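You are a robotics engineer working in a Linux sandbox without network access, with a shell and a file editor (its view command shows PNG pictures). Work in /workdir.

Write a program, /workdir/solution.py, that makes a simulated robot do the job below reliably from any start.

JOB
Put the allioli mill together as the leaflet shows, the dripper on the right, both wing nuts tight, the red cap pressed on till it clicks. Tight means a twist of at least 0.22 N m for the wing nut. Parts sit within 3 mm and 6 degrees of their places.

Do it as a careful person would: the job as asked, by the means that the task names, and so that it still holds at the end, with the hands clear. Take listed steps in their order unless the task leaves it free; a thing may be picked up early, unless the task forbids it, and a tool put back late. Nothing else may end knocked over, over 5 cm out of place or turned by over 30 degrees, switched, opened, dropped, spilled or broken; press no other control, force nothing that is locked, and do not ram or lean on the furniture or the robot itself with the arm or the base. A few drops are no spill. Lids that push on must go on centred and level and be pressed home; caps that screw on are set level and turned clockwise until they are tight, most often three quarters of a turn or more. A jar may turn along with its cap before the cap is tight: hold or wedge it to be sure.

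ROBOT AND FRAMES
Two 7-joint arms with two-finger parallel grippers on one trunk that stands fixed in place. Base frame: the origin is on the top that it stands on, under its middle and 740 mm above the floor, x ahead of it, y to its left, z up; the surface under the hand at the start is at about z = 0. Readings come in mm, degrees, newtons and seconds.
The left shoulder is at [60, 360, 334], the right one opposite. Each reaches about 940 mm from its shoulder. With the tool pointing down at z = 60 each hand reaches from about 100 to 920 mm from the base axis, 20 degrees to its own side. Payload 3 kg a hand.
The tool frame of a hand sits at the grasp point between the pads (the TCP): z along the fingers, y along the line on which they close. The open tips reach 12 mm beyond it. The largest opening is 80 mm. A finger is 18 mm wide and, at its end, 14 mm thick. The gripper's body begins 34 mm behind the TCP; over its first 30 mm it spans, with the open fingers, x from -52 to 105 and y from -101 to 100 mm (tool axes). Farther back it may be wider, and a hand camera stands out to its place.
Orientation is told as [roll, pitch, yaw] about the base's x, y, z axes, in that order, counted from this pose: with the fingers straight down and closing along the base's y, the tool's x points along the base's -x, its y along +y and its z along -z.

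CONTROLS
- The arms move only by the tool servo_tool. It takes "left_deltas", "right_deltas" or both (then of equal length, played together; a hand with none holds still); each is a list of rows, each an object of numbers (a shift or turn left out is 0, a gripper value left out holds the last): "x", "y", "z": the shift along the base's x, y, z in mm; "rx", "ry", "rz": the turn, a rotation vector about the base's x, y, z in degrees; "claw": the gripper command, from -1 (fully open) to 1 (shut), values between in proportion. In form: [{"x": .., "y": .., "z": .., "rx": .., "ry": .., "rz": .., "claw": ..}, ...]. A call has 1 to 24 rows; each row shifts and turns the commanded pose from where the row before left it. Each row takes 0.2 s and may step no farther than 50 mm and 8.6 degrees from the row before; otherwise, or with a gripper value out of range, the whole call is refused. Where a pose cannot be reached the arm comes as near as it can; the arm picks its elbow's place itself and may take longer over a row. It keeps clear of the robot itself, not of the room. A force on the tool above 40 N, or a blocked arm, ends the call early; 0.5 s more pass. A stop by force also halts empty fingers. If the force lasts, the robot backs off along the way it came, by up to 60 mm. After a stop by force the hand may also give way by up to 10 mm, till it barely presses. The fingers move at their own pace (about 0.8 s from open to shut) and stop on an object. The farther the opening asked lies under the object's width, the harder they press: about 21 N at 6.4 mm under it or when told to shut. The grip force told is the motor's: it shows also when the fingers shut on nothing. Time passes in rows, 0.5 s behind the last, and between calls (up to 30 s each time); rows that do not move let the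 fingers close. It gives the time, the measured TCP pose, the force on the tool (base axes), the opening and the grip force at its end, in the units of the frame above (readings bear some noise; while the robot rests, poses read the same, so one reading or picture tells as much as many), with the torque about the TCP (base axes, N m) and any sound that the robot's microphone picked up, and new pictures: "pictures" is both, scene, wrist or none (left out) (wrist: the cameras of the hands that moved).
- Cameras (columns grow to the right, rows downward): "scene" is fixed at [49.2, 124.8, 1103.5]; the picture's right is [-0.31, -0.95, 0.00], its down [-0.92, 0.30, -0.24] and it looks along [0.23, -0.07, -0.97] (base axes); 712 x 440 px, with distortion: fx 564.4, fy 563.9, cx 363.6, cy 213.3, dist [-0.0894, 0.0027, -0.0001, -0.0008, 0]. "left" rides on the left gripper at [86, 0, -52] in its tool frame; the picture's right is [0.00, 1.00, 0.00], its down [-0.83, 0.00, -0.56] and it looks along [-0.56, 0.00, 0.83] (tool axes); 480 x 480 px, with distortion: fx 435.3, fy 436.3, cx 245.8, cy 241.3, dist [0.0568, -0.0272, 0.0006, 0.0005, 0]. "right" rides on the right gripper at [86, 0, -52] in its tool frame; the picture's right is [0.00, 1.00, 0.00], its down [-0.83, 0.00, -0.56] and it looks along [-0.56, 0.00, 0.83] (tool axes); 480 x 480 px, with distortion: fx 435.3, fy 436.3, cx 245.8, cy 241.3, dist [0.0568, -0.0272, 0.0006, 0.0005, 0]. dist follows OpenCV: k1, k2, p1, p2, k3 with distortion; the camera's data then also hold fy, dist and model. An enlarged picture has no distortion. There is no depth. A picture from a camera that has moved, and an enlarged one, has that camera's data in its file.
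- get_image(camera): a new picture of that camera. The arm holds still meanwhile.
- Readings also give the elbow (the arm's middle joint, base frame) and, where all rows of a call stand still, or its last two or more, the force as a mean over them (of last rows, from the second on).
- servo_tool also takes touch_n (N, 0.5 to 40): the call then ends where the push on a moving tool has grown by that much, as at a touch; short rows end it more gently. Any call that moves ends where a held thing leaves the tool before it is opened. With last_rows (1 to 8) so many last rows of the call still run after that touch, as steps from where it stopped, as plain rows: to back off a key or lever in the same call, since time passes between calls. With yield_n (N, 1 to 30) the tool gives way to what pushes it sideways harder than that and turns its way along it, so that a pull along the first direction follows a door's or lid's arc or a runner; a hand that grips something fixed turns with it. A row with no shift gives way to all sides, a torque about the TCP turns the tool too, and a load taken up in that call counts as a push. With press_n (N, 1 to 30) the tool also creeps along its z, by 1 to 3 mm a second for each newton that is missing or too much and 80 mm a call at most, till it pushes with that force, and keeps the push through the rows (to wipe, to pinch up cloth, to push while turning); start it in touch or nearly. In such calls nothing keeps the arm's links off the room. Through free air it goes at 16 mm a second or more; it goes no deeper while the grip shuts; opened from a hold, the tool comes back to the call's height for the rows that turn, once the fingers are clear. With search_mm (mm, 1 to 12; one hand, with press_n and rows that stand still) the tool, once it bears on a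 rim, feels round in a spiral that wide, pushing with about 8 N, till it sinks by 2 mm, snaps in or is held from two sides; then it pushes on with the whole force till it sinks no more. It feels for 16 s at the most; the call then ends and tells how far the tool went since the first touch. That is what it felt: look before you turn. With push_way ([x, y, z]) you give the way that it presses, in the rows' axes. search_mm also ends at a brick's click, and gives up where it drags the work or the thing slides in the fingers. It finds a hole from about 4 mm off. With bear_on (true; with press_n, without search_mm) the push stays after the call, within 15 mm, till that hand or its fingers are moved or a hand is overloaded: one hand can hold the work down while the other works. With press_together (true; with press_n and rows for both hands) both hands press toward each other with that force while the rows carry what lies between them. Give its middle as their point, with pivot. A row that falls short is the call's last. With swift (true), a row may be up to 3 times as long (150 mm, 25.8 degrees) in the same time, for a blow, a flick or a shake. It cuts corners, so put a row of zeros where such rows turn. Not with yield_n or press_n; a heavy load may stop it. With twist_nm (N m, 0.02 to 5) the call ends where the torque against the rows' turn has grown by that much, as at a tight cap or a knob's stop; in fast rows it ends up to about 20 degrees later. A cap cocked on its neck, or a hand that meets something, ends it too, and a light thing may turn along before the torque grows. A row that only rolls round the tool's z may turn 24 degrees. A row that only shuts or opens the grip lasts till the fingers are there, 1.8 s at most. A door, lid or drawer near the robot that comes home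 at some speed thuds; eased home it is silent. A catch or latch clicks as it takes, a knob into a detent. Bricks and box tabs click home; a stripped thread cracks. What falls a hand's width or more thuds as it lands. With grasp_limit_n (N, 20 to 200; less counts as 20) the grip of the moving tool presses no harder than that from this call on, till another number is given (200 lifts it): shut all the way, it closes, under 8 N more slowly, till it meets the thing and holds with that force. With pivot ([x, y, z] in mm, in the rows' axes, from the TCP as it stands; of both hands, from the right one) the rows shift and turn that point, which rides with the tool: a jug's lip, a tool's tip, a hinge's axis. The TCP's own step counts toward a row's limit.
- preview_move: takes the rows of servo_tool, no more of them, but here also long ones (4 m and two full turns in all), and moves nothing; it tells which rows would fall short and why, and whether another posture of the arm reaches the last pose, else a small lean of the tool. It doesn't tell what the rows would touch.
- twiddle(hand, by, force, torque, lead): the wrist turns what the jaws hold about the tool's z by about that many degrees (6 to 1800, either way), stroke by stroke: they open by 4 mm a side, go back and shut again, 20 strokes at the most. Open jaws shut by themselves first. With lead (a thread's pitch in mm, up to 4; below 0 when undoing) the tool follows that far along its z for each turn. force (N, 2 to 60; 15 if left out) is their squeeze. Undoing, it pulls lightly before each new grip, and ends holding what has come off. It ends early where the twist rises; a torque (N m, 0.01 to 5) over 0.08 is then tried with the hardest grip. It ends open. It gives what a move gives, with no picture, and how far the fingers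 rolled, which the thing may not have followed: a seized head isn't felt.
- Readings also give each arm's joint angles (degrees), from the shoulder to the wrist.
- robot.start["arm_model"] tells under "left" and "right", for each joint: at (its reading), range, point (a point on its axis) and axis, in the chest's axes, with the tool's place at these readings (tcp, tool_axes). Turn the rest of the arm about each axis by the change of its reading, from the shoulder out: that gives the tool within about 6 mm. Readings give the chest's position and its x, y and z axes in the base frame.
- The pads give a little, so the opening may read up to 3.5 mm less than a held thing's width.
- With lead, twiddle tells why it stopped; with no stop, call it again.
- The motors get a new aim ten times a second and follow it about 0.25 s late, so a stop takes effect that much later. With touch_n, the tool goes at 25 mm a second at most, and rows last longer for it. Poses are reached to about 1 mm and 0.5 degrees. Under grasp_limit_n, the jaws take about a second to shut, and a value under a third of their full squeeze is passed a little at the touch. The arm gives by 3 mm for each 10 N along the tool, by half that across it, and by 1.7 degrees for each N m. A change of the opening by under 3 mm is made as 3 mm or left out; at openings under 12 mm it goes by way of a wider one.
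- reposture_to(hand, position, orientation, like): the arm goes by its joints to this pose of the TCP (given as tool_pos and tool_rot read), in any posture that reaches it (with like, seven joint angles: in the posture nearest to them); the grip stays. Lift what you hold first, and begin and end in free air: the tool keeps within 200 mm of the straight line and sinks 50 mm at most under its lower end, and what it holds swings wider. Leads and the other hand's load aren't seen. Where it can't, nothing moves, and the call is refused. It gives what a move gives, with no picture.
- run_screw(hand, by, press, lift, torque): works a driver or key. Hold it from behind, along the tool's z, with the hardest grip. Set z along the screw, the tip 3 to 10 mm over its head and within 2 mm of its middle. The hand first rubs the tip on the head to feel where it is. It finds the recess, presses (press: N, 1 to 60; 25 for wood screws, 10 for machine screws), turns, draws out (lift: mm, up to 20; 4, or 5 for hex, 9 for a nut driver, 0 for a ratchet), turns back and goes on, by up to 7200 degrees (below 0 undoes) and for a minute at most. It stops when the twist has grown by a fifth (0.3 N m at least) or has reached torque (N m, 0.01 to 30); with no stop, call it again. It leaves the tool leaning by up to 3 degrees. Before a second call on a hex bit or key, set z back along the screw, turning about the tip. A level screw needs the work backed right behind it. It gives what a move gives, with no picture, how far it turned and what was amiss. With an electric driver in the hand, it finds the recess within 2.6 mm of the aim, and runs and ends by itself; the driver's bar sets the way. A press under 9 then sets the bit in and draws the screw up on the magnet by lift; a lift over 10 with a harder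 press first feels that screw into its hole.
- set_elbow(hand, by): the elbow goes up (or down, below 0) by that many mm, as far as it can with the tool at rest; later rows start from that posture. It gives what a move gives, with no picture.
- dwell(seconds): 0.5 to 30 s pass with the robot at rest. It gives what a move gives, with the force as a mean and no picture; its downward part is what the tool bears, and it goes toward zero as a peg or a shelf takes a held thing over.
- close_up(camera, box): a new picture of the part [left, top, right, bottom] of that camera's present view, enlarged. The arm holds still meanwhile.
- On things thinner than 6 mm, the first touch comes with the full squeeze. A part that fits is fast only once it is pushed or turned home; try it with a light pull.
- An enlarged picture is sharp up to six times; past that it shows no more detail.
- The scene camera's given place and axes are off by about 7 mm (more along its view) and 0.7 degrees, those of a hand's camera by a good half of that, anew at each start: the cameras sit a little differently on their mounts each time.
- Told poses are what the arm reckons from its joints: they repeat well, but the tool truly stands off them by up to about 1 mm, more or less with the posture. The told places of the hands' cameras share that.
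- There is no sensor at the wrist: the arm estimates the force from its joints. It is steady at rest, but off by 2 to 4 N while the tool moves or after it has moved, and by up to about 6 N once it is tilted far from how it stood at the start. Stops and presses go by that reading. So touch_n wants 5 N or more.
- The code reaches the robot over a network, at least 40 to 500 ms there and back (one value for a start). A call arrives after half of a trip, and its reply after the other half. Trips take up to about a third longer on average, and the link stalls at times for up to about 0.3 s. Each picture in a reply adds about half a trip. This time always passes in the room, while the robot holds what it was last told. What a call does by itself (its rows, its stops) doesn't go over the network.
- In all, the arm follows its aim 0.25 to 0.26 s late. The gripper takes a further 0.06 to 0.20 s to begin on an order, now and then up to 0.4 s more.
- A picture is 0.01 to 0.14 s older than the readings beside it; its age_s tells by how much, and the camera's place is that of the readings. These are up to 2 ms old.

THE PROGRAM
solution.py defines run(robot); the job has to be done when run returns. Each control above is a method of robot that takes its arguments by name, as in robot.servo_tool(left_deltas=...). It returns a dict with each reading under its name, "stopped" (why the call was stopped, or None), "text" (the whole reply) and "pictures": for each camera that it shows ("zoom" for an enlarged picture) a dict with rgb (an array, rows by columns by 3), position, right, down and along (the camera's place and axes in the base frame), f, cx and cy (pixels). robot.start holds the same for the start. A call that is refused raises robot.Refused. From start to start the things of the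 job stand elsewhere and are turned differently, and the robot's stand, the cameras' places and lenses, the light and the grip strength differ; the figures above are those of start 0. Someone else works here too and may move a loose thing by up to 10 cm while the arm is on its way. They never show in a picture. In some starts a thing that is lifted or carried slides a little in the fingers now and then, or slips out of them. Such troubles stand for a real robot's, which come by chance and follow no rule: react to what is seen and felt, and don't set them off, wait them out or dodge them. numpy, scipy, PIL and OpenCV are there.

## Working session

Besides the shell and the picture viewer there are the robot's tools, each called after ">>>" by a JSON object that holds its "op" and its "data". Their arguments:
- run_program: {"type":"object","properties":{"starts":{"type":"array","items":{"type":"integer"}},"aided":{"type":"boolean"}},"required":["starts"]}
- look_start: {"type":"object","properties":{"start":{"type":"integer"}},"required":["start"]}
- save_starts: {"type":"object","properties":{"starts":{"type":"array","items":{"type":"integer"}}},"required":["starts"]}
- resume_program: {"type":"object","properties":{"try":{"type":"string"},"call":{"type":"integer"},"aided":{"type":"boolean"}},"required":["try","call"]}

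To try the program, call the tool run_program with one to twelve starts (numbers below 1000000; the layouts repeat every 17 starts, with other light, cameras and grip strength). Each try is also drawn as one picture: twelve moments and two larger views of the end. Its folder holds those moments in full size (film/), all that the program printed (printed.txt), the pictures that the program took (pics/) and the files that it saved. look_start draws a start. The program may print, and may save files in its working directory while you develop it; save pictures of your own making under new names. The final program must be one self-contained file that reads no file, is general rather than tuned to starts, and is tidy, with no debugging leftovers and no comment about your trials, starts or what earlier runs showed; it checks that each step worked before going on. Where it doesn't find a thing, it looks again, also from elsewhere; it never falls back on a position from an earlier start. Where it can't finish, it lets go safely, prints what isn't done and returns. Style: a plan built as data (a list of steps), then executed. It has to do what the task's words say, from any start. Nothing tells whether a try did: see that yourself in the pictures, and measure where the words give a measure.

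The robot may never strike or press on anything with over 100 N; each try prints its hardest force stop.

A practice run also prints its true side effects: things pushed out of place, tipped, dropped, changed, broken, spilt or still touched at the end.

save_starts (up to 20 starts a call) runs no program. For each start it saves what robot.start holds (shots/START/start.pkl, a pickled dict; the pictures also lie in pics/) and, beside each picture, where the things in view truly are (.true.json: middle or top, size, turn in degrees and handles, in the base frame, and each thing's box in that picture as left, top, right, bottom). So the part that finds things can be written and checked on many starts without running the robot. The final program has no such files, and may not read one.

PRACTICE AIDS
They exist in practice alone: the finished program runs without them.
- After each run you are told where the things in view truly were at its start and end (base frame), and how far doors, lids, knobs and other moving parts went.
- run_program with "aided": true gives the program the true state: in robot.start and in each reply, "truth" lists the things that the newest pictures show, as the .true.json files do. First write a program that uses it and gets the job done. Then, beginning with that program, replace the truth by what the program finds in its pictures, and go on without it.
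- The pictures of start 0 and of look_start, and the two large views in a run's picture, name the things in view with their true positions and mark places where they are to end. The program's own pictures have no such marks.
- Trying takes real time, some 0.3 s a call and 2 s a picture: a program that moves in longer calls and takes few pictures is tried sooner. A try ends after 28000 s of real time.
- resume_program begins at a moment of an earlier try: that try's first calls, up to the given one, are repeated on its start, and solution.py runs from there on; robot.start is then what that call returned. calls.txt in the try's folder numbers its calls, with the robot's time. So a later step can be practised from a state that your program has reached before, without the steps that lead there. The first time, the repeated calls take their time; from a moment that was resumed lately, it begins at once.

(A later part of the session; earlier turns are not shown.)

```bash
cd /workdir; ls; ls src dev; wc -l src/*; cat dev/build.sh
```

```text
dev
pics
runs
shots
solution.py
src
start0
dev:
brief.sh
build.sh
ed.py
explore_lib.py
fit_base.py
fit_parts.py
kin.py
lib.py
mont.py
nuts.py
plan_test.py
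plot.py
refine.py
resume.sh
show.sh
stats.py
suffix.py
test_seek.py
vis.py

src:
10_geometry.py
20_solids.py
30_parts.py
40_vision.py
50_arm.py
60_room.py
70_skills.py
80_plan.py
   97 src/10_geometry.py
  133 src/20_solids.py
  168 src/30_parts.py
  282 src/40_vision.py
  149 src/50_arm.py
  193 src/60_room.py
  500 src/70_skills.py
   41 src/80_plan.py
 1563 total
#!/bin/bash
# build.sh [final | extra.py]
cd /workdir
if [ "$1" = final ]; then cat src/*.py > solution.py; else cat src/*.py dev/suffix.py $1 > solution.py; fi
python -c "import ast;ast.parse(open('solution.py').read());exec(open('solution.py').read().replace(\"open('log.txt','w')\",\"open('/tmp/log.txt','w')\"))"
```

```bash
cd /workdir; cat src/00* 2>/dev/null; cat src/10_geometry.py src/20_solids.py src/30_parts.py
```

```text
import heapq
import re
from collections import namedtuple
from itertools import islice, product

import cv2
import numpy as np
from scipy.spatial.transform import Rotation

UP = np.array([0.0, 0.0, 1.0])
TOOL_DOWN = np.diag([-1.0, 1.0, -1.0])


# ---------------------------------------------------------------- geometry

def turn(vector_deg):
    """Rotation matrix of a rotation vector in degrees."""
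    return cv2.Rodrigues(np.radians(np.asarray(vector_deg, float)))[0]


def turn_vector(matrix):
    return Rotation.from_matrix(matrix).as_rotvec(degrees=True)


def wrap(angle, period=360.0):
    return (angle + period / 2) % period - period / 2


def unit(vectors):
    return vectors / np.maximum(np.linalg.norm(vectors, axis=-1, keepdims=True), 1e-9)


def heading(vector):
    return float(np.degrees(np.arctan2(vector[1], vector[0])))


def direction(angle):
    return np.array([np.cos(np.radians(angle)), np.sin(np.radians(angle)), 0.0])


def tool_axes(yaw, lean=0.0):
    """Tool pointing down, turned by yaw, its body leant ahead about the closing line."""
    return turn([0, 0, yaw]) @ turn([0, lean, 0]) @ TOOL_DOWN


class Pose:
    """A rigid place: a point p and axes R."""

    def __init__(self, p=(0, 0, 0), R=None):
        self.p = np.array(p, float)
        self.R = np.eye(3) if R is None else np.array(R, float)

    @staticmethod
    def upright(x, y, z, yaw=0.0):
        return Pose([x, y, z], turn([0, 0, yaw]))

    def __matmul__(self, other):
        return Pose(self.p + self.R @ other.p, self.R @ other.R)

    def __call__(self, points):
        return np.asarray(points, float) @ self.R.T + self.p

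    def local(self, points):
        return (np.asarray(points, float) - self.p) @ self.R

    def inverse(self):
        return Pose(-self.R.T @ self.p, self.R.T)

    def shifted(self, shift):
        return Pose(self.p + shift, self.R)

    def raised(self, height):
        return self.shifted(height * UP)

    def nudged(self, change):
        """Shifted and turned in its own axes by (x, y, z, rx, ry, rz)."""
        return self @ Pose(change[:3], turn(change[3:]))

    def spun(self, angle):
        """Turned about its own z."""
        return self.nudged([0, 0, 0, 0, 0, angle])

    def towards(self, other, share):
        swing = turn(share * turn_vector(other.R @ self.R.T))
        return Pose(self.p + share * (other.p - self.p), swing @ self.R)

    def gap(self, other):
        """Distance in mm and angle in degrees to another pose."""
        return np.linalg.norm(other.p - self.p), np.linalg.norm(turn_vector(other.R @ self.R.T))

    @property
    def yaw(self):
        return heading(self.R[:, 0])

    @property
    def tilt(self):
        return float(np.degrees(np.arccos(np.clip(self.R[2, 2], -1, 1))))


# ------------------------------------------------------------------ solids

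SKIN = 0.25


class Outline:
    """A flat polygon, drawn finely, that tells which points lie well inside it."""
    SCALE = 10

    def __init__(self, corners):
        corners = np.asarray(corners, float)
        self.origin = corners.min(0) - 1
        size = ((corners.max(0) + 1 - self.origin) * self.SCALE).astype(int)
        mask = np.zeros((size[1] + 1, size[0] + 1), np.uint8)
        cv2.fillPoly(mask, [np.round((corners - self.origin) * self.SCALE).astype(np.int32)], 1)
        self.mask = cv2.erode(mask, np.ones((7, 7), np.uint8)).astype(bool)

    def holds(self, u, v):
        col = np.clip((u - self.origin[0]) * self.SCALE, 0, self.mask.shape[1] - 1).astype(int)
        row = np.clip((v - self.origin[1]) * self.SCALE, 0, self.mask.shape[0] - 1).astype(int)
        return self.mask[row, col]


def along_line(start, end, count):
    share = (np.arange(count)[:, None] + 0.5) / count
    return start + share * (end - start), np.tile(unit(end - start), (count, 1))


def along_circle(centre, radius, count):
    angle = np.arange(count) * 2 * np.pi / count
    out = np.stack([np.cos(angle), np.sin(angle), 0 * angle], 1)
    return centre + radius * out, np.cross(UP, out)


class Lathe:
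    """A solid turned about an upright axis. Its profile lists (radius, height, marks):
    'c' marks a circle that shows as an edge, 'o' one that shows only where it is the outline,
    and 's' a side, up to the next point, whose outline shows."""

    def __init__(self, profile, at=(0, 0), pitch=2.0):
        self.profile = np.array([point[:2] for point in profile], float)
        self.marks = [point[2] for point in profile]
        self.centre = np.array([at[0], at[1], 0.0])
        self.pitch = pitch
        self.outline = Outline([(r if r > 0 else -1, z) for r, z in self.profile])

    def holds(self, points):
        radius = np.hypot(points[..., 0] - self.centre[0], points[..., 1] - self.centre[1])
        return self.outline.holds(radius, points[..., 2])

    def edges(self, eye):
        eye = eye - self.centre
        sides = np.roll(self.profile, -1, 0) - self.profile
        for index, ((r, z), (dr, dz), marks) in enumerate(zip(self.profile, sides, self.marks)):
            if 'c' in marks or 'o' in marks:
                points, tangents = along_circle(z * UP, r, 4 * max(5, round(1.5 * r / self.pitch)))
                outward = points[:, :2] @ eye[:2] / r - r
                facing = [outward * side[1] > (eye[2] - z) * side[0] for side in (sides[index - 1], sides[index])]
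                shown = (facing[0] != facing[1]) | ('c' in marks)
                yield self.centre + points[shown], tangents[shown]
            if 's' in marks:
                cosine = (r + (eye[2] - z) * dr / dz) / max(np.hypot(*eye[:2]), 1e-6)
                for side in (-1, 1) if abs(cosine) < 0.98 else ():
                    out = direction(heading(eye) + side * np.degrees(np.arccos(cosine)))
                    start = self.centre + r * out + z * UP
                    yield along_line(start, start + dr * out + dz * UP, max(2, round(abs(dz) / self.pitch)))


class Slab:
    """A polygon in two axes, drawn out from low to high along the third, with round holes (u, v, radius)."""

    def __init__(self, corners, low, high, axes=(0, 1, 2), holes=(), pitch=2.0):
        self.corners, self.low, self.high = np.array(corners, float), low, high
        self.axes, self.holes, self.pitch = axes, holes, pitch
        self.outline = Outline(corners)

    def holds(self, points):
        u, v, w = (points[..., axis] for axis in self.axes)
        inside = self.outline.holds(u, v) & (w > self.low + SKIN) & (w < self.high - SKIN)
        for hole_u, hole_v, radius in self.holes:
            inside &= np.hypot(u - hole_u, v - hole_v) > radius + SKIN
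        return inside

    def point(self, corner, w):
        point = np.zeros(3)
        point[list(self.axes)] = corner[0], corner[1], w
        return point

    def edges(self, eye):
        for first, second in zip(self.corners, np.roll(self.corners, -1, 0)):
            for ends in (((first, self.low), (second, self.low)), ((first, self.high), (second, self.high)),
                         ((first, self.low), (first, self.high))):
                start, end = self.point(*ends[0]), self.point(*ends[1])
                yield along_line(start, end, max(2, round(np.linalg.norm(end - start) / self.pitch)))
        for u, v, radius in self.holes:
            yield along_circle(self.point((u, v), self.high), radius, 4 * max(6, round(radius)))


def block(xs, ys, zs, **options):
    return Slab([(xs[0], ys[0]), (xs[1], ys[0]), (xs[1], ys[1]), (xs[0], ys[1])], *zs, **options)


class Shape:
    """Solids fixed together, with their foot at z = 0."""

    def __init__(self, *solids):
        self.solids = solids
        points = self.edges(np.array([1e4, 0.0, 0.0]))[0]
        self.low, self.high = points.min(0) - 1, points.max(0) + 1

    def edges(self, eye):
        pieces = [piece for solid in self.solids for piece in solid.edges(eye)]
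        return np.vstack([piece[0] for piece in pieces]), np.vstack([piece[1] for piece in pieces])

    def holds(self, points):
        return np.any([solid.holds(points) for solid in self.solids], axis=0)

    def hides(self, points, eye):
        """Which of the points this shape hides from the eye (all in its own axes)."""
        rays = unit(eye - points)
        rays = np.where(np.abs(rays) < 1e-6, 1e-6, rays)
        walls = np.stack([(self.low - points) / rays, (self.high - points) / rays])
        enter = np.maximum(walls.min(0).max(1), 0.0)
        leave = np.minimum(walls.max(0).min(1), np.linalg.norm(eye - points, axis=1))
        crossing = np.flatnonzero(leave > enter)
        hidden = np.zeros(len(points), bool)
        if len(crossing):
            count = int(np.clip((leave - enter)[crossing].max() / 0.8, 8, 120))
            steps = enter[crossing, None] + (leave - enter)[crossing, None] * np.linspace(0, 1, count) ** 1.5
            hidden[crossing] = self.holds(points[crossing, None] + steps[..., None] * rays[crossing, None]).any(1)
        return hidden


# ------------------------------------------------------- the mill's parts

def dots(xs, ys, z):
    return np.array([(x, y, z) for x in xs for y in ys], float)


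def hoop(radii, z, at=(0, 0)):
    return np.vstack([along_circle(np.array([at[0], at[1], z]), r, max(6, round(r)))[0] for r in radii])


def border(half_x, half_y, z):
    xs, ys = np.linspace(-half_x, half_x, 15), np.linspace(-half_y, half_y, 7)
    return np.vstack([dots(xs, (-half_y, half_y), z), dots((-half_x, half_x), ys, z)])


Drum = namedtuple('Drum', 'x y radius bottom top')
Crate = namedtuple('Crate', 'middle half slope', defaults=(0.0,))
Pinch = namedtuple('Pinch', 'height floor width margin yaws at rim slant rake fits',
                   defaults=(None, 0.0, 0.0, 0.0, 0.0, 0))
Pinch.__doc__ = """A way to hold a thing. height: of the grasp point; floor: the lowest that a fingertip may come;
margin: room for each open finger; yaws: of the hand against the thing (None: any); at: along the thing's x;
rim, slant: the radius and the outward slope of a wall that is pinched;
rake: how far a finger may shove it to the hand's middle;
fits: the greatest lean of the hand at which the thing can be fitted (below zero: it can only be moved that way)."""
Kind = namedtuple('Kind', 'name shape tints bulk period pinches rest sunk guesses count',
                  defaults=((), 0.0, -1.0, (0,), 1))
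Kind.__doc__ = """What a sort of thing looks like and how it is held.
tints: (colour, points, weight) seen from above; a weight below zero means 'not this colour'.
bulk: rough solids to keep clear of.  period: the turn after which it looks the same (0: round).
pinches: the ways to hold it, the best first.
rest: the height of its foot before use.  sunk: hidden up to there.  guesses: turns that colours don't tell apart."""

POST_X, POST_TOP, STUD_TOP, BRIDGE_TOP = 85.0, 106.0, 132.0, 120.0
DRIPPER_X = 36.0

BASE = Kind(
    'base',
    Shape(block((-110, 110), (-65, 65), (0, 16), pitch=6),
          Lathe([(37.5, 16, ''), (42, 16, ''), (42, 25, 'c'), (37.5, 25, 'c')], pitch=3),
          *[Lathe([(0, 16, ''), (12.5, 16, ''), (8, 22, 's'), (8, POST_TOP, 'c'), (3, POST_TOP, 's'),
                   (3, STUD_TOP - 2, ''), (2, STUD_TOP, 'c'), (0, STUD_TOP, '')], at=(x, 0), pitch=2.5)
            for x in (-POST_X, POST_X)],
          *[Lathe([(0, 16, ''), (4.2, 16, ''), (4.2, 19.3, 'c'), (0, 19.3, '')], at=(x, y))
            for x in (-97, 97) for y in (-52, 52)]),
    [('brown', dots(np.linspace(-104, 104, 17), (-59, -46, 46, 59), 16), 1), ('yellow', hoop([39], 25), 1),
     ('brown', border(118, 73, 16), -0.7)],
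    [Crate((0, 0, 8), (110, 65, 8)), Drum(0, 0, 42, 0, 25)]
    + [Drum(x, 0, r, 0, top) for x in (-POST_X, POST_X) for r, top in ((8.5, POST_TOP), (3, STUD_TOP))],
    180, sunk=1)

LEAFLET = Kind(
    'leaflet',
    Shape(Slab([(-96.4, 5.4), (55.4, 264), (56.4, 264), (-95.4, 5.4)], -210, 210, axes=(1, 2, 0), pitch=8)),
    [('pale', dots(np.linspace(-203, 203, 30), [-92], 13), 1),
     ('pale', dots(np.linspace(-203, 203, 30), [-76], 40), 0.4),
     ('blue', dots(np.linspace(-203, 203, 30), [-108], 5), 1),
     ('blue', dots((-222, 222), (-92, -80, -68), 13), 0.5)],
    [Crate((0, -14, 131), (212, 153, 9), 60.0), Crate((0, 60, 110), (212, 38, 110))],
    360)

HOLDER = Kind(
    'holder',
    Shape(block((-75, 75), (-35, 35), (0, 11.5), pitch=4),
          Lathe([(18, 11, ''), (25, 11, 's'), (25, 98, 'c'), (18, 98, '')], at=(40, 0)),
          Lathe([(7, 11, ''), (14, 11, 's'), (14, 38, ''), (7, 38, '')], at=(-45, 0))),
    [('brown', dots(np.linspace(-70, 70, 15), (-30, 30), 12), 1), ('brown', hoop([23.5], 98, (40, 0)), 0.5),
     ('brown', border(83, 43, 12), -0.8)],
    [Crate((0, 0, 6), (75, 35, 6)), Drum(40, 0, 25, 0, 98), Drum(-45, 0, 14, 0, 38)],
    360, sunk=1, guesses=(0, 180))

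MORTAR = Kind(
    'mortar',
    Shape(Lathe([(0, 0, ''), (35.4, 0, 'cs'), (35.4, 8.5, 's'), (46, 30, 'os'), (51, 49, 'os'), (51.7, 57, 'os'),
                 (51.1, 62, 'c'), (45.9, 62, 'c'), (44, 48, ''), (38, 30, ''), (26, 13.8, 'c'), (0, 13.8, '')])),
    [('yellow', hoop([40, 48], 62), 1), ('yellow', hoop([58], 62), -0.7)],
    [Drum(0, 0, 36, 0, 12), Drum(0, 0, 46, 12, 30), Drum(0, 0, 52, 30, 62)],
    0, [Pinch(height=53, floor=38, width=6.5, margin=10, rim=47.5, slant=9, fits=60)])

RING = Kind(
    'splash ring',
    Shape(Lathe([(40.4, 0, 'c'), (44, 0, ''), (44.5, 7, ''), (51.1, 7, 'os'), (51.1, 9.7, 'c'), (45.6, 9.7, 's'),
                 (45.6, 26, 'c'), (41.5, 26, 'c')])),
    [('pale', hoop([43.6], 26), 1), ('blue', hoop([8, 18], 0), 0.7), ('pale', hoop([59], 10), -0.5)],
    [Drum(0, 0, 51, 0, 10), Drum(0, 0, 46, 0, 26)],
    0, [Pinch(height=19, floor=11.5, width=4.2, margin=10, rim=43.6, fits=60)])

BRIDGE = Kind(
    'bridge',
    Shape(block((-100, 100), (-26, 26), (0, 14), pitch=3,
                holes=[(0, 0, 17.9), (DRIPPER_X, 0, 7.3), (-POST_X, 0, 3.8), (POST_X, 0, 3.8)])),
    [('wood', np.vstack([dots(np.linspace(-95, 95, 20), (-22, 22), 14), dots((-70, -36, 60), [0], 14)]), 1),
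     ('wood', hoop([6], 14), -0.4), ('wood', border(106, 32, 14), -0.7)],
    [Crate((0, 0, 7), (100, 26, 7))],
    360, [Pinch(height=7, floor=3, width=52, margin=9, yaws=(0,), at=at, fits=20)
          for at in (-12, -28, 20, -44, 44, -60, -76)],
    rest=14, guesses=(0, 180))

WING = [(7.3, 2.6), (18.7, 11.3), (18.7, 21.8), (12, 21.8), (7.3, 12.1)]
NUT = Kind(
    'wing nut',
    Shape(Lathe([(3.25, 0, ''), (8.5, 0, 'cs'), (8.5, 12, 'c'), (3.25, 12, 'c')], pitch=1),
          *[Slab([(side * x, z) for x, z in WING], -1.6, 1.6, axes=(0, 2, 1), pitch=1.5) for side in (-1, 1)]),
    [('yellow', hoop([6], 12), 1), ('blue', dots((-15, -12, 12, 15), [0], 17), -0.6),
     ('blue', np.vstack([hoop([27], 8), dots((-10, 0, 10), (-16, 16), 8)]), 1)],
    [Drum(0, 0, 8.5, 0, 12), Crate((0, 0, 13), (19, 2, 9))],
    180, [Pinch(height=7, floor=2, width=17, margin=7, yaws=(0, -15, 15, 180, 165, 195), rake=24),
          Pinch(height=7, floor=2, width=17, margin=8, yaws=(-30, 30, 150, 210), rake=23),
          Pinch(height=14, floor=2, width=37.4, margin=7, yaws=(90, -90))], guesses=(0, 60, 120), count=2)

BEATER = Kind(
    'beater',
    Shape(Lathe([(0, 0, ''), (4, 0, ''), (4, 71, ''), (17.5, 71, ''), (17.5, 83, ''), (21.5, 83, 'cs'), (21.5, 88, 'c'),
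                 (8.95, 88, 'cs'), (8.95, 143, 'c'), (2.8, 143, ''), (2.8, 153, 's'), (2.8, 162, ''), (2, 164, 'c'),
                 (0, 164, '')], pitch=1.5),
          block((-4, 4), (-4, 4), (143, 152), pitch=1)),
    [('pale', hoop([14, 19], 88), 1), ('wood', dots((-4, 4), (-4, 4), 115), 0.6), ('pale', hoop([26], 84), -0.7)],
    [Drum(0, 0, 15.5, 0, 71), Drum(0, 0, 21.5, 71, 88), Drum(0, 0, 9, 88, 143), Drum(0, 0, 5.7, 143, 152),
     Drum(0, 0, 3, 152, 164)],
    180, [Pinch(height=138, floor=120, width=18, margin=10, fits=60)], rest=15, sunk=82, guesses=(0, 30, 60))

DRIPPER = Kind(
    'dripper',
    Shape(Lathe([(0, 0, ''), (1.9, 0, 'cs'), (6.7, 11, 's'), (6.7, 22, ''), (10.4, 22, 'cs'), (10.4, 25, 's'),
                 (20, 40, 's'), (20, 62, 'c'), (16.9, 62, 'c'), (16.9, 41, ''), (5, 28, ''), (0, 28, '')],
                pitch=1.5)),
    [('yellow', hoop([13, 18.5], 62), 1), ('yellow', hoop([26], 62), -0.8)],
    [Drum(0, 0, 7, 0, 22), Drum(0, 0, 20, 22, 62)],
    0, [Pinch(height=57, floor=43, width=40, margin=8, fits=60)], rest=16, sunk=24)

LID = Kind(
    'dripper lid',
    Shape(Lathe([(0, 0, ''), (14.9, 0, 'cs'), (16.3, 2, 's'), (16.3, 7, ''), (20, 7, 'cs'), (20, 10, 'c'),
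                 (6.5, 10, 'cs'), (6.5, 21.5, 'c'), (5, 23, 'c'), (0, 23, '')], pitch=1.2)),
    [('green', hoop([9, 16], 10), 1), ('green', hoop([26], 10), -0.7)],
    [Drum(0, 0, 20, 0, 10), Drum(0, 0, 6.5, 0, 23)],
    0, [Pinch(height=17, floor=11.5, width=13, margin=8, rake=24)])

KNOB_X = -49.0
CRANK = Kind(
    'crank',
    Shape(block((-10.9, 10.9), (-10.9, 10.9), (0, 10.2), pitch=1.5),
          block((-4.4, 4.4), (-4.4, 4.4), (10.1, 10.2), pitch=0.7),
          block((-57, -11), (-7, 7), (0, 5), pitch=2),
          Lathe([(0, 5, ''), (6, 5, 's'), (9.5, 12, 's'), (9.5, 36.5, 'c'), (7, 40, 'c'), (0, 40, '')],
                at=(KNOB_X, 0), pitch=1.5)),
    [('green', np.vstack([dots((-8, 8), (-8, 0, 8), 8), dots((-30, -22, -15), (-3, 3), 8)]), 1),
     ('wood', hoop([5], 37, (KNOB_X, 0)), 0.8), ('green', dots((-25, -5, 17), (-17, 17), 8), -0.5)],
    [Crate((0, 0, 5), (11, 11, 5)), Crate((-30, 0, 3), (27, 7, 3)), Drum(KNOB_X, 0, 9.5, 0, 40)],
    360, [Pinch(height=6, floor=2, width=22, margin=8, yaws=(180,)),
          Pinch(height=28, floor=14, width=19, margin=8, at=KNOB_X, fits=-1)])

CAP = Kind(
    'red cap',
    Shape(Lathe([(3.5, 0, 'c'), (9, 0, 'cs'), (9, 14, 'cs'), (6, 17, 'c'), (0, 17, ''), (0, 10, ''), (3.5, 10, '')],
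                pitch=1)),
    [('red', hoop([2, 6], 15), 1), ('red', hoop([18], 10), -0.4), ('blue', hoop([20], 8), 0.4)],
    [Drum(0, 0, 9, 0, 17)],
    0, [Pinch(height=9, floor=2, width=18, margin=7, rake=24)])

BRIDGE_REST = Kind('bridge rest', None, [], [Crate((0, 0, 7), (66, 30, 7))], 180)
MAST = Kind('camera mast', None, [], [Drum(25, 0, 65, 0, 80), Drum(0, 0, 35, 0, 1000)], 0)
ARM_FOOT = Kind('arm foot', None, [], [Drum(-30, 0, 112, 0, 60), Drum(0, 0, 85, 0, 400)], 0)

# One finger, in the tool's axes, with its pad at y = 0; a little oversize, to mask it in pictures.
FINGER = Shape(Slab([(-1.2, 12.8), (15, 12.8), (15, -9), (28, -27), (28, -40), (9, -40), (9, -14), (-1.2, -11.5)],
                    -11, 11, axes=(1, 2, 0)))
```

```bash
cd /workdir; cat src/40_vision.py src/50_arm.py
```

```text
# ------------------------------------------------------------------ vision

TABLE_TINT = np.array([0.80, 1.0, 1.19], np.float32)
# colour: (hue from, hue to, least saturation, most saturation, least brightness, most brightness)
COLOURS = {
    'blue': (185, 235, 0.17, 1.0, 0.3, 3.0),
    'pale': (-60, 300, 0.0, 0.16, 0.8, 4.0),
    'yellow': (36, 75, 0.2, 1.0, 0.15, 4.0),
    'wood': (20, 42, 0.2, 0.62, 0.85, 4.0),
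    'brown': (0, 38, 0.15, 0.75, 0.1, 0.95),
    'green': (90, 172, 0.18, 1.0, 0.1, 3.0),
    'red': (-25, 13, 0.2, 1.0, 0.3, 4.0),
}
FOUND = 0.55

Match = namedtuple('Match', 'pose support seen')


class View:
    """One picture, with the place of its camera and of the fingers that stand in its way."""

    def __init__(self, picture, mount=np.zeros(6), fingers=()):
        axes = np.array([picture['right'], picture['down'], picture['along']], float).T
        self.told = Pose(picture['position'], Rotation.from_matrix(axes).as_matrix())
        self.camera = self.told.nudged(mount)
        self.fingers = list(fingers)
        self.focal = np.array([picture['f'], picture.get('fy', picture['f'])], float)
        self.centre = np.array([picture['cx'], picture['cy']], float)
        self.distortion = np.array(picture.get('dist', np.zeros(5)), float)
        self.rgb = np.asarray(picture['rgb'], np.float32)
        self.size = np.array(self.rgb.shape[1::-1])
        self.image = cv2.GaussianBlur(np.sqrt(self.rgb * 255), (0, 0), 0.8)
        dx, dy = (cv2.Sobel(self.image, cv2.CV_32F, *order, scale=1 / 8) for order in ((1, 0), (0, 1)))
        energy = (dx * dx + dy * dy).sum(2)
        self.grain = max(2.5, 2.5 * float(np.sqrt(np.median(energy))))
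        lines = np.dstack([(dx * dx - dy * dy).sum(2), 2 * (dx * dy).sum(2)])
        self.lines = lines / (energy + (2 * self.grain) ** 2)[..., None]
        self.masks = {}

    def pixels(self, seen):
        """Pixels of points given in the camera's axes."""
        flat = np.clip(seen[..., :2] / np.maximum(seen[..., 2:], 1.0), -1.2, 1.2)
        x, y = flat[..., 0], flat[..., 1]
        square = x * x + y * y
        k1, k2, p1, p2, k3 = self.distortion
        gain = 1 + square * (k1 + square * (k2 + square * k3))
        bent = np.stack([x * gain + 2 * p1 * x * y + p2 * (square + 2 * x * x),
                         y * gain + p1 * (square + 2 * y * y) + 2 * p2 * x * y], -1)
        return bent * self.focal + self.centre

    def project(self, points):
        return self.pixels(self.camera.local(points))

    def inside(self, pixels, margin=3):
        return ((pixels > margin) & (pixels < self.size - 1 - margin)).all(-1)

    def covered(self, points, blockers=()):
        """Which of the points are out of the picture or behind a finger or a blocker."""
        covered = ~self.inside(self.project(points)) | (self.camera.local(points)[:, 2] < 15)
        for shape, pose in self.fingers + list(blockers):
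            rest = np.flatnonzero(~covered)
            covered[rest] = shape.hides(pose.local(points[rest]), pose.local(self.camera.p))
        return covered

    def mask(self, colour):
        """Where the picture has that colour, the table serving as the grey card; 'clear': free of fingers."""
        if not self.masks:
            smooth = cv2.GaussianBlur(self.rgb, (0, 0), 0.8)
            red, green, blue = smooth[::3, ::3].reshape(-1, 3).T
            table = smooth[::3, ::3].reshape(-1, 3)[(blue > 1.2 * red) & (blue > 1.03 * green)]
            level = np.median(table, 0) if len(table) > 500 else TABLE_TINT * np.median(green)
            hue, saturation, value = cv2.split(cv2.cvtColor(smooth * (TABLE_TINT / level), cv2.COLOR_RGB2HSV))
            hue = np.where(hue > 300, hue - 360, hue)
            for name, (h0, h1, s0, s1, v0, v1) in COLOURS.items():
                self.masks[name] = ((hue >= h0) & (hue <= h1) & (saturation >= s0) & (saturation <= s1)
                                    & (value >= v0) & (value <= v1)).astype(np.float32)
            self.masks['clear'] = np.ones(hue.shape, np.float32)
            for shape, pose in self.fingers:
                corners = self.project(pose(shape.edges(np.zeros(3))[0]))
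                cv2.fillConvexPoly(self.masks['clear'], cv2.convexHull(corners.astype(np.int32)), 0)
        return self.masks[colour]

    def edge_offsets(self, pixels, normals, reach):
        """For each pixel, the distance along its normal to the likeliest edge, and that edge's weight."""
        steps = np.arange(-reach - 1, reach + 1.01, 0.5)
        sideways = normals[:, ::-1] * (-1, 1)
        spots = pixels[:, None] + steps[:, None] * normals[:, None]
        profile = sum(sample(self.image, spots + side * sideways[:, None]) for side in (-1, 0, 1)) / 3
        slope = np.linalg.norm(profile[:, 2:] - profile[:, :-2], axis=2)
        steps = steps[2:-2]
        before, here, after = slope[:, :-2], slope[:, 1:-1], slope[:, 2:]
        merit = ((here >= before) & (here > after)) * np.sqrt(here) * np.exp(-1.2 * (steps / reach) ** 2)
        best = np.arange(len(pixels)), merit.argmax(1)
        bend = np.minimum(before[best] - 2 * here[best] + after[best], -1e-6)
        weight = np.clip((here[best] - 0.6 * self.grain) / (3 * self.grain), 0, 1) * (merit[best] > 0)
        return steps[best[1]] + np.clip(0.25 * (before[best] - after[best]) / bend, -0.5, 0.5), weight

    def line_agreement(self, pixels, normals, blur):
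        """For each column of pixels: how well its points lie on edges that run their way."""
        doubled = np.stack([normals[:, 0] ** 2 - normals[:, 1] ** 2, 2 * normals.prod(1)], 1).astype(np.float32)
        lines = sample(cv2.GaussianBlur(self.lines, (0, 0), blur), pixels, 0)
        return (1 + blur) * np.einsum('ptk,pk->t', lines, doubled) / len(pixels)


def sample(image, pixels, outside=None):
    """The image's values at a table of pixels."""
    mode = dict(borderMode=cv2.BORDER_REPLICATE) if outside is None else dict(borderValue=outside)
    return cv2.remap(image, pixels.astype(np.float32), None, cv2.INTER_LINEAR, **mode)


class Sight:
    """A shape in a view; placing gives its pose in the camera's axes for a change of the unknowns."""

    def __init__(self, view, shape, placing, blockers=(), sunk=-1.0):
        self.view, self.shape, self.placing, self.blockers, self.sunk = view, shape, placing, blockers, sunk

    def trace(self, change):
        """The edge points that show, their pixels and their normals in the picture."""
        pose = self.placing(change)
        eye = pose.inverse().p
        points, tangents = self.shape.edges(eye)
        shown = points[:, 2] > self.sunk
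        shown[shown] = ~self.view.covered((self.view.camera @ pose)(points[shown]), self.blockers)
        shown[shown] = ~self.shape.hides(points[shown], eye)
        points, tangents = points[shown], tangents[shown]
        pixels = self.view.pixels(pose(points))
        along = unit(self.view.pixels(pose(points + 0.1 * tangents)) - pixels)
        return points, pixels, along[:, ::-1] * (1, -1)

    def motion(self, change, spread, points, pixels):
        """How far each point moves in the picture when an unknown changes by its spread."""
        return np.stack([(self.view.pixels(self.placing(change + 0.01 * step)(points)) - pixels) / 0.01
                         for step in np.diag(spread)[spread > 0]], 2)

    def support(self, change):
        """The share of its edge points that lie on an edge of the picture, and their number."""
        _, pixels, normals = self.trace(change)
        if len(pixels) < 8:
            return 0.0, len(pixels)
        offsets, weights = self.view.edge_offsets(pixels, normals, 3)
        return float(np.mean((np.abs(offsets) < 1.3) * np.minimum(1, 3 * weights))), len(pixels)


def rough_change(sights, spread):
    """The change that lays the most points on edges of their direction, found by ever finer random tries."""
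    traces, none = [], np.zeros(len(spread))
    for sight in sights:
        points, pixels, normals = (part[::len(part) // 160 + 1] for part in sight.trace(none))
        if len(points) >= 8:
            traces.append((sight.view, pixels, normals, sight.motion(none, spread, points, pixels)))
    chance = np.random.default_rng(0)
    best = np.zeros((1, np.count_nonzero(spread)))
    for width in (1.0, 0.5, 0.25, 0.12, 0.06):
        count = 300 * best.shape[1]
        tries = np.vstack([best, chance.choice(best, count) + width * chance.normal(size=(count, best.shape[1]))])
        merit = np.zeros(len(tries))
        for view, pixels, normals, motion in traces:
            travel = np.linalg.norm(np.einsum('pku,pk->pu', motion, normals), axis=1).mean()
            moved = pixels[:, None] + (motion @ tries.T).transpose(0, 2, 1)
            merit += view.line_agreement(moved, normals, max(0.8, 0.18 * width * travel)) * min(1, len(pixels) / 60)
        best = tries[np.argsort(-merit / (1 + 0.02 * (tries ** 2).sum(1)))[:30]]
    none[spread > 0] = best[0] * spread[spread > 0]
    return none


def align(sights, spread):
    """The change of the unknowns that lays the shapes on the pictures' edges.
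    spread: how far each unknown is expected to be off."""
    spread = np.array(spread, float)
    free = spread > 0
    change = rough_change(sights, spread)
    for reach in (6, 4, 3, 2.5, 2.5):
        slopes, offsets, weights = [], [], []
        for sight in sights:
            points, pixels, normals = sight.trace(change)
            if len(points) >= 8:
                found = sight.view.edge_offsets(pixels, normals, reach)
                slopes.append(np.einsum('pku,pk->pu', sight.motion(change, spread, points, pixels), normals))
                offsets.append(found[0])
                weights.append(found[1] * min(1.0, 60 / len(points)))
        if not slopes:
            break
        slopes, offsets, weights = np.vstack(slopes), np.concatenate(offsets), np.concatenate(weights)
        noise, step = max(0.6, reach / 4), np.zeros(free.sum())
        for _ in range(6):
            trust = weights / noise ** 2 / (1 + ((offsets - slopes @ step) / (1.3 * noise)) ** 2) ** 2
            step = np.linalg.solve(slopes.T @ (slopes * trust[:, None]) + np.eye(len(step)),
                                   slopes.T @ (trust * offsets) - change[free] / spread[free])
        change[free] += step * spread[free]
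    return change


def fit(views, shape, pose, spread, blockers=(), sunk=-1.0, about=None):
    """The pose near the given one at which the shape matches the views; spread is in the axes of about."""
    about = about or pose
    within = about.inverse() @ pose
    sights = [Sight(view, shape, lambda change, back=view.camera.inverse(): back @ about.nudged(change) @ within,
                    blockers, sunk) for view in views]
    change = align(sights, spread)
    supports, counts = np.array([sight.support(change) for sight in sights]).T
    support = float(supports @ counts / max(counts.sum(), 40))
    return Match(about.nudged(change) @ within, support, int(counts.sum()))


def tint_share(views, colour, weight, points, pool=lambda table: table):
    """For a table of points: how far the views agree that they have (or, by the weight's sign, lack) the colour."""
    agreed, seen = 0.03, 0.05
    for view in views:
        pixels = view.project(points)
        clear, shown = sample(view.mask('clear'), pixels, 0), sample(view.mask(colour), pixels, 0)
        agreed, seen = agreed + pool(clear * (shown if weight > 0 else 1 - shown)), seen + pool(clear)
    return agreed / seen


def blend(shares, kind):
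    """From 0 to 1: how well all of a kind's colours are met."""
    weights = [abs(tint[2]) for tint in kind.tints]
    return np.exp(sum(weight * np.log(share + 0.01) for weight, share in zip(weights, shares)) / sum(weights))


def likely_places(views, kind, around, span, count, height):
    """Upright poses within span of a point at which the colours best suit that kind of thing."""
    extent = max(np.abs(points[:, :2]).max() for _, points, _ in kind.tints) * 1.42
    cell = 2.0 if extent < 100 else 3.0 if extent < 200 else 5.0
    half = int(extent / cell) + 2
    steps = np.arange(-int(span / cell) - half, int(span / cell) + half + 1) * cell
    grid = np.stack(np.meshgrid(around[0] + steps, around[1] + steps, indexing='ij'), -1)
    layers = [tint_share(views, colour, weight, np.dstack([grid, np.full(grid.shape[:2], points[0, 2] + height)]))
              for colour, points, weight in kind.tints]
    yaws = np.arange(0, kind.period, min(20.0, 200 * cell / extent)) if kind.period else [0.0]
    size = len(steps) - 2 * half
    best, best_yaw = np.zeros((size, size), np.float32), np.zeros((size, size))
    for yaw in yaws:
        shares = []
        for layer, (_, points, _) in zip(layers, kind.tints):
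            cells = np.round(points @ turn([0, 0, yaw]).T / cell).astype(int)[:, :2] + half
            shares.append(sum(layer[i:i + size, j:j + size] for i, j in cells) / len(cells))
        merit = blend(shares, kind)
        best_yaw[merit > best] = yaw
        best = np.maximum(best, merit)
    places = []
    for _ in range(count):
        i, j = np.unravel_index(best.argmax(), best.shape)
        if best[i, j] < 0.63:
            break
        places.append(Pose.upright(*grid[i + half, j + half], height, best_yaw[i, j]))
        cv2.circle(best, (int(j), int(i)), int(max(24, extent / 3) / cell), 0, -1)
    return places


def fit_standing(views, kind, pose, spread, blockers=()):
    """Fits a thing that stands at a known height."""
    swing = min(15.0, 60 * spread / np.abs([kind.shape.low[0], kind.shape.high[0]]).max()) if kind.period else 0
    return fit(views, kind.shape, pose, (spread, spread, 0, 0, 0, swing), blockers, kind.sunk)


def with_colours(match, views, kind):
    """The match, its support lowered where the colours don't suit."""
    shares = [tint_share(views, colour, weight, match.pose(points)[None], np.mean)
              for colour, points, weight in kind.tints]
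    return match._replace(support=match.support * np.clip((blend(shares, kind) - 0.45) / 0.3, 0, 1))


def best_of(matches):
    return max(matches, key=lambda match: match.support)


def seek(views, kind, around, span, count=1, is_free=lambda pose: True):
    """The best matches of that kind of thing, standing within span of a point."""
    matches = []
    for pose in filter(is_free, likely_places(views, kind, around, span, count + 3, kind.rest)):
        match = best_of(with_colours(fit_standing(views, kind, pose.spun(angle), 4), views, kind)
                        for angle in kind.guesses)
        if match.support > FOUND and all(match.pose.gap(other.pose)[0] > 15 for other in matches):
            matches.append(match)
    return sorted(matches, key=lambda match: -match.support)[:count]


def finger_places(tool, opening):
    return [(FINGER, tool @ Pose([0, side * opening / 2, 0], turn([0, 0, 90 - 90 * side]))) for side in (-1, 1)]


# -------------------------------------------------------------------- arms

class Trouble(Exception):
    """Something did not come off as it should."""


def rows_through(poses):
    """The servo rows that lead from the first pose through the others."""
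    return [dict(zip(('x', 'y', 'z', 'rx', 'ry', 'rz'), map(float, (*(b.p - a.p), *turn_vector(b.R @ a.R.T)))))
            for a, b in zip(poses, poses[1:])]


def claw_row(width):
    return {'claw': float(np.clip(1 - width / 40, -1, 1))}


def hand_yaw(tool):
    return heading(tool.R[:, 1]) - 90


class Hand:
    """One arm with its gripper and its camera."""
    ROWS = 24
    EASY_POSTURE = [0, -20, 0, 125, 0, 105, 0]

    def __init__(self, robot, name):
        self.robot, self.name = robot, name
        self.side = 1 if name == 'left' else -1
        chest = Pose(robot.start['chest position'], np.transpose(robot.start['chest axes']))
        self.shoulder = chest(robot.start['arm_model'][name]['point'][0])
        self.mount = np.zeros(6)
        self.home = self.berth = self.mill = self.load = self.grasp = self.grip = None
        self.clicked = False
        self.note(robot.start)
        self.aim = self.pose

    def note(self, reply):
        axes = Rotation.from_euler('xyz', reply[self.name + '_tool_rot'], degrees=True).as_matrix()
        self.pose = Pose(reply[self.name + '_tool_pos'], axes @ TOOL_DOWN)
        self.opening = reply[self.name + '_opening']
        self.elbow = np.array(reply[self.name + '_elbow'])
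        self.clicked |= bool(re.search('heard:.*(snap|click)', reply['text']))
        self.reply = reply

    def has_grip(self):
        """Whether the opening fits the thing that the fingers are meant to hold."""
        width = self.grasp.pinch.width
        return max(2.0, width - 4.5) < self.opening < width + 4

    def wrist_turn(self, tool):
        """The hand's yaw against the arm's plane, counted from the middle of the wrist's range."""
        return wrap(hand_yaw(tool) - heading(tool.p - self.shoulder) + 45 * self.side)

    def glide(self, start, goal, step, swing):
        """Poses on the way to the goal, turning the way round that the wrist allows."""
        spin = (self.wrist_turn(goal) - self.wrist_turn(start)
                + wrap(heading(goal.p - self.shoulder) - heading(start.p - self.shoulder)))
        if start.gap(goal)[1] < 20:
            spin = wrap(spin)
        rest = turn_vector((turn(spin * UP) @ start.R).T @ goal.R)
        count = int(max(start.gap(goal)[0] / step, np.linalg.norm([spin, *rest]) / swing)) + 1
        return [Pose(start.p + share * (goal.p - start.p), turn(share * spin * UP) @ start.R @ turn(share * rest))
                for share in np.arange(1, count + 1) / count]

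    def way(self, goals, step, swing):
        poses = [self.aim]
        for goal in goals:
            poses += self.glide(poses[-1], goal, step, swing)
        return poses

    def can_reach(self, *goals):
        rows = rows_through(self.way(goals, 300, 60))
        return 'fall short' not in self.robot.preview_move(**{self.name + '_deltas': rows})['text']

    def play(self, rows, goal, **options):
        """Plays rows that end at the goal; tells why they were stopped, if they were.
        The aim is where the motors are reckoned to be sent: the hand stands a little off it, by chance."""
        for first in range(0, len(rows), self.ROWS):
            self.note(self.robot.servo_tool(**{self.name + '_deltas': rows[first:first + self.ROWS]}, **options))
            if self.reply['stopped']:
                break
        miss, angle = self.pose.gap(goal)
        self.aim = goal.towards(self.pose, 1.0 if self.reply['stopped'] or miss > 2 or angle > 2 else 0.3)
        return self.reply['stopped']

    def move(self, *goals, step=45.0):
        """Goes through the goals in free air."""
        stopped = self.play(rows_through(self.way(goals, step, 8.0)), goals[-1])
        if stopped:
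            raise Trouble('the %s hand was stopped: %s' % (self.name, stopped))
        if self.pose.gap(goals[-1])[0] > 12:
            raise Trouble('the %s hand did not get there' % self.name)

    def feel(self, goal, step, force=8.0):
        """Goes slowly to the goal; tells whether it touched something first."""
        return bool(self.play(rows_through(self.way([goal], step, 3.0)), goal, touch_n=force))

    def settle(self, goal):
        """Works off what is left of the way to a near goal."""
        for _ in range(3):
            miss, angle = self.pose.gap(goal)
            if miss < 0.6 and angle < 0.5:
                break
            self.move(goal, step=10.0)

    def press(self, force, seconds, **options):
        """Pushes straight down with that force."""
        return self.play([{'z': 0.0}] * round(seconds / 0.2), self.aim, press_n=force, push_way=[0, 0, -1], **options)

    def open_to(self, width):
        self.play([claw_row(width)], self.aim)

    def roll(self, width, goal, step, **options):
        """Sets the opening, then turns to the goal; tells why it was stopped, if it was."""
        return self.play([claw_row(width)] + rows_through(self.way([goal], 5.0, step)), goal, **options)

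    def twist(self):
        """The torque that works against a clockwise turn."""
        return self.reply[self.name + '_moment'][2]

    def view(self, picture):
        return View(picture, self.mount, finger_places(self.pose, self.opening))

    def look(self):
        return self.view(self.robot.get_image(camera=self.name)['pictures'][self.name])

    def look_closely(self, view, points):
        """An enlarged picture of the part of the view in which the points lie."""
        pixels = np.clip(view.project(points), 0, view.size - 1)
        half = np.clip(np.ptp(pixels, axis=0).max() / 2 + 14, 60, view.size.min() / 2 - 1)
        middle = np.clip((pixels.min(0) + pixels.max(0)) / 2, half, view.size - half)
        box = [int(edge) for edge in (*(middle - half), *(middle + half))]
        return self.view(self.robot.close_up(camera=self.name, box=box)['pictures']['zoom'])

    def elbow_swing(self):
        """How far the elbow stands beside the plane through shoulder and hand."""
        return abs(np.cross(unit((self.pose.p - self.shoulder) * (1, 1, 0)), self.elbow - self.shoulder)[2])

    def raise_elbow(self):
        self.note(self.robot.set_elbow(hand=self.name, by=400))

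    def straighten(self):
        """High in free air: undoes the twist that the upper arm has gathered."""
        if abs(self.reply[self.name + '_joint angles'][2]) > 35:
            self.note(self.robot.reposture_to(hand=self.name, position=self.reply[self.name + '_tool_pos'],
                                              orientation=self.reply[self.name + '_tool_rot'], like=self.EASY_POSTURE))
            self.aim = self.pose
```

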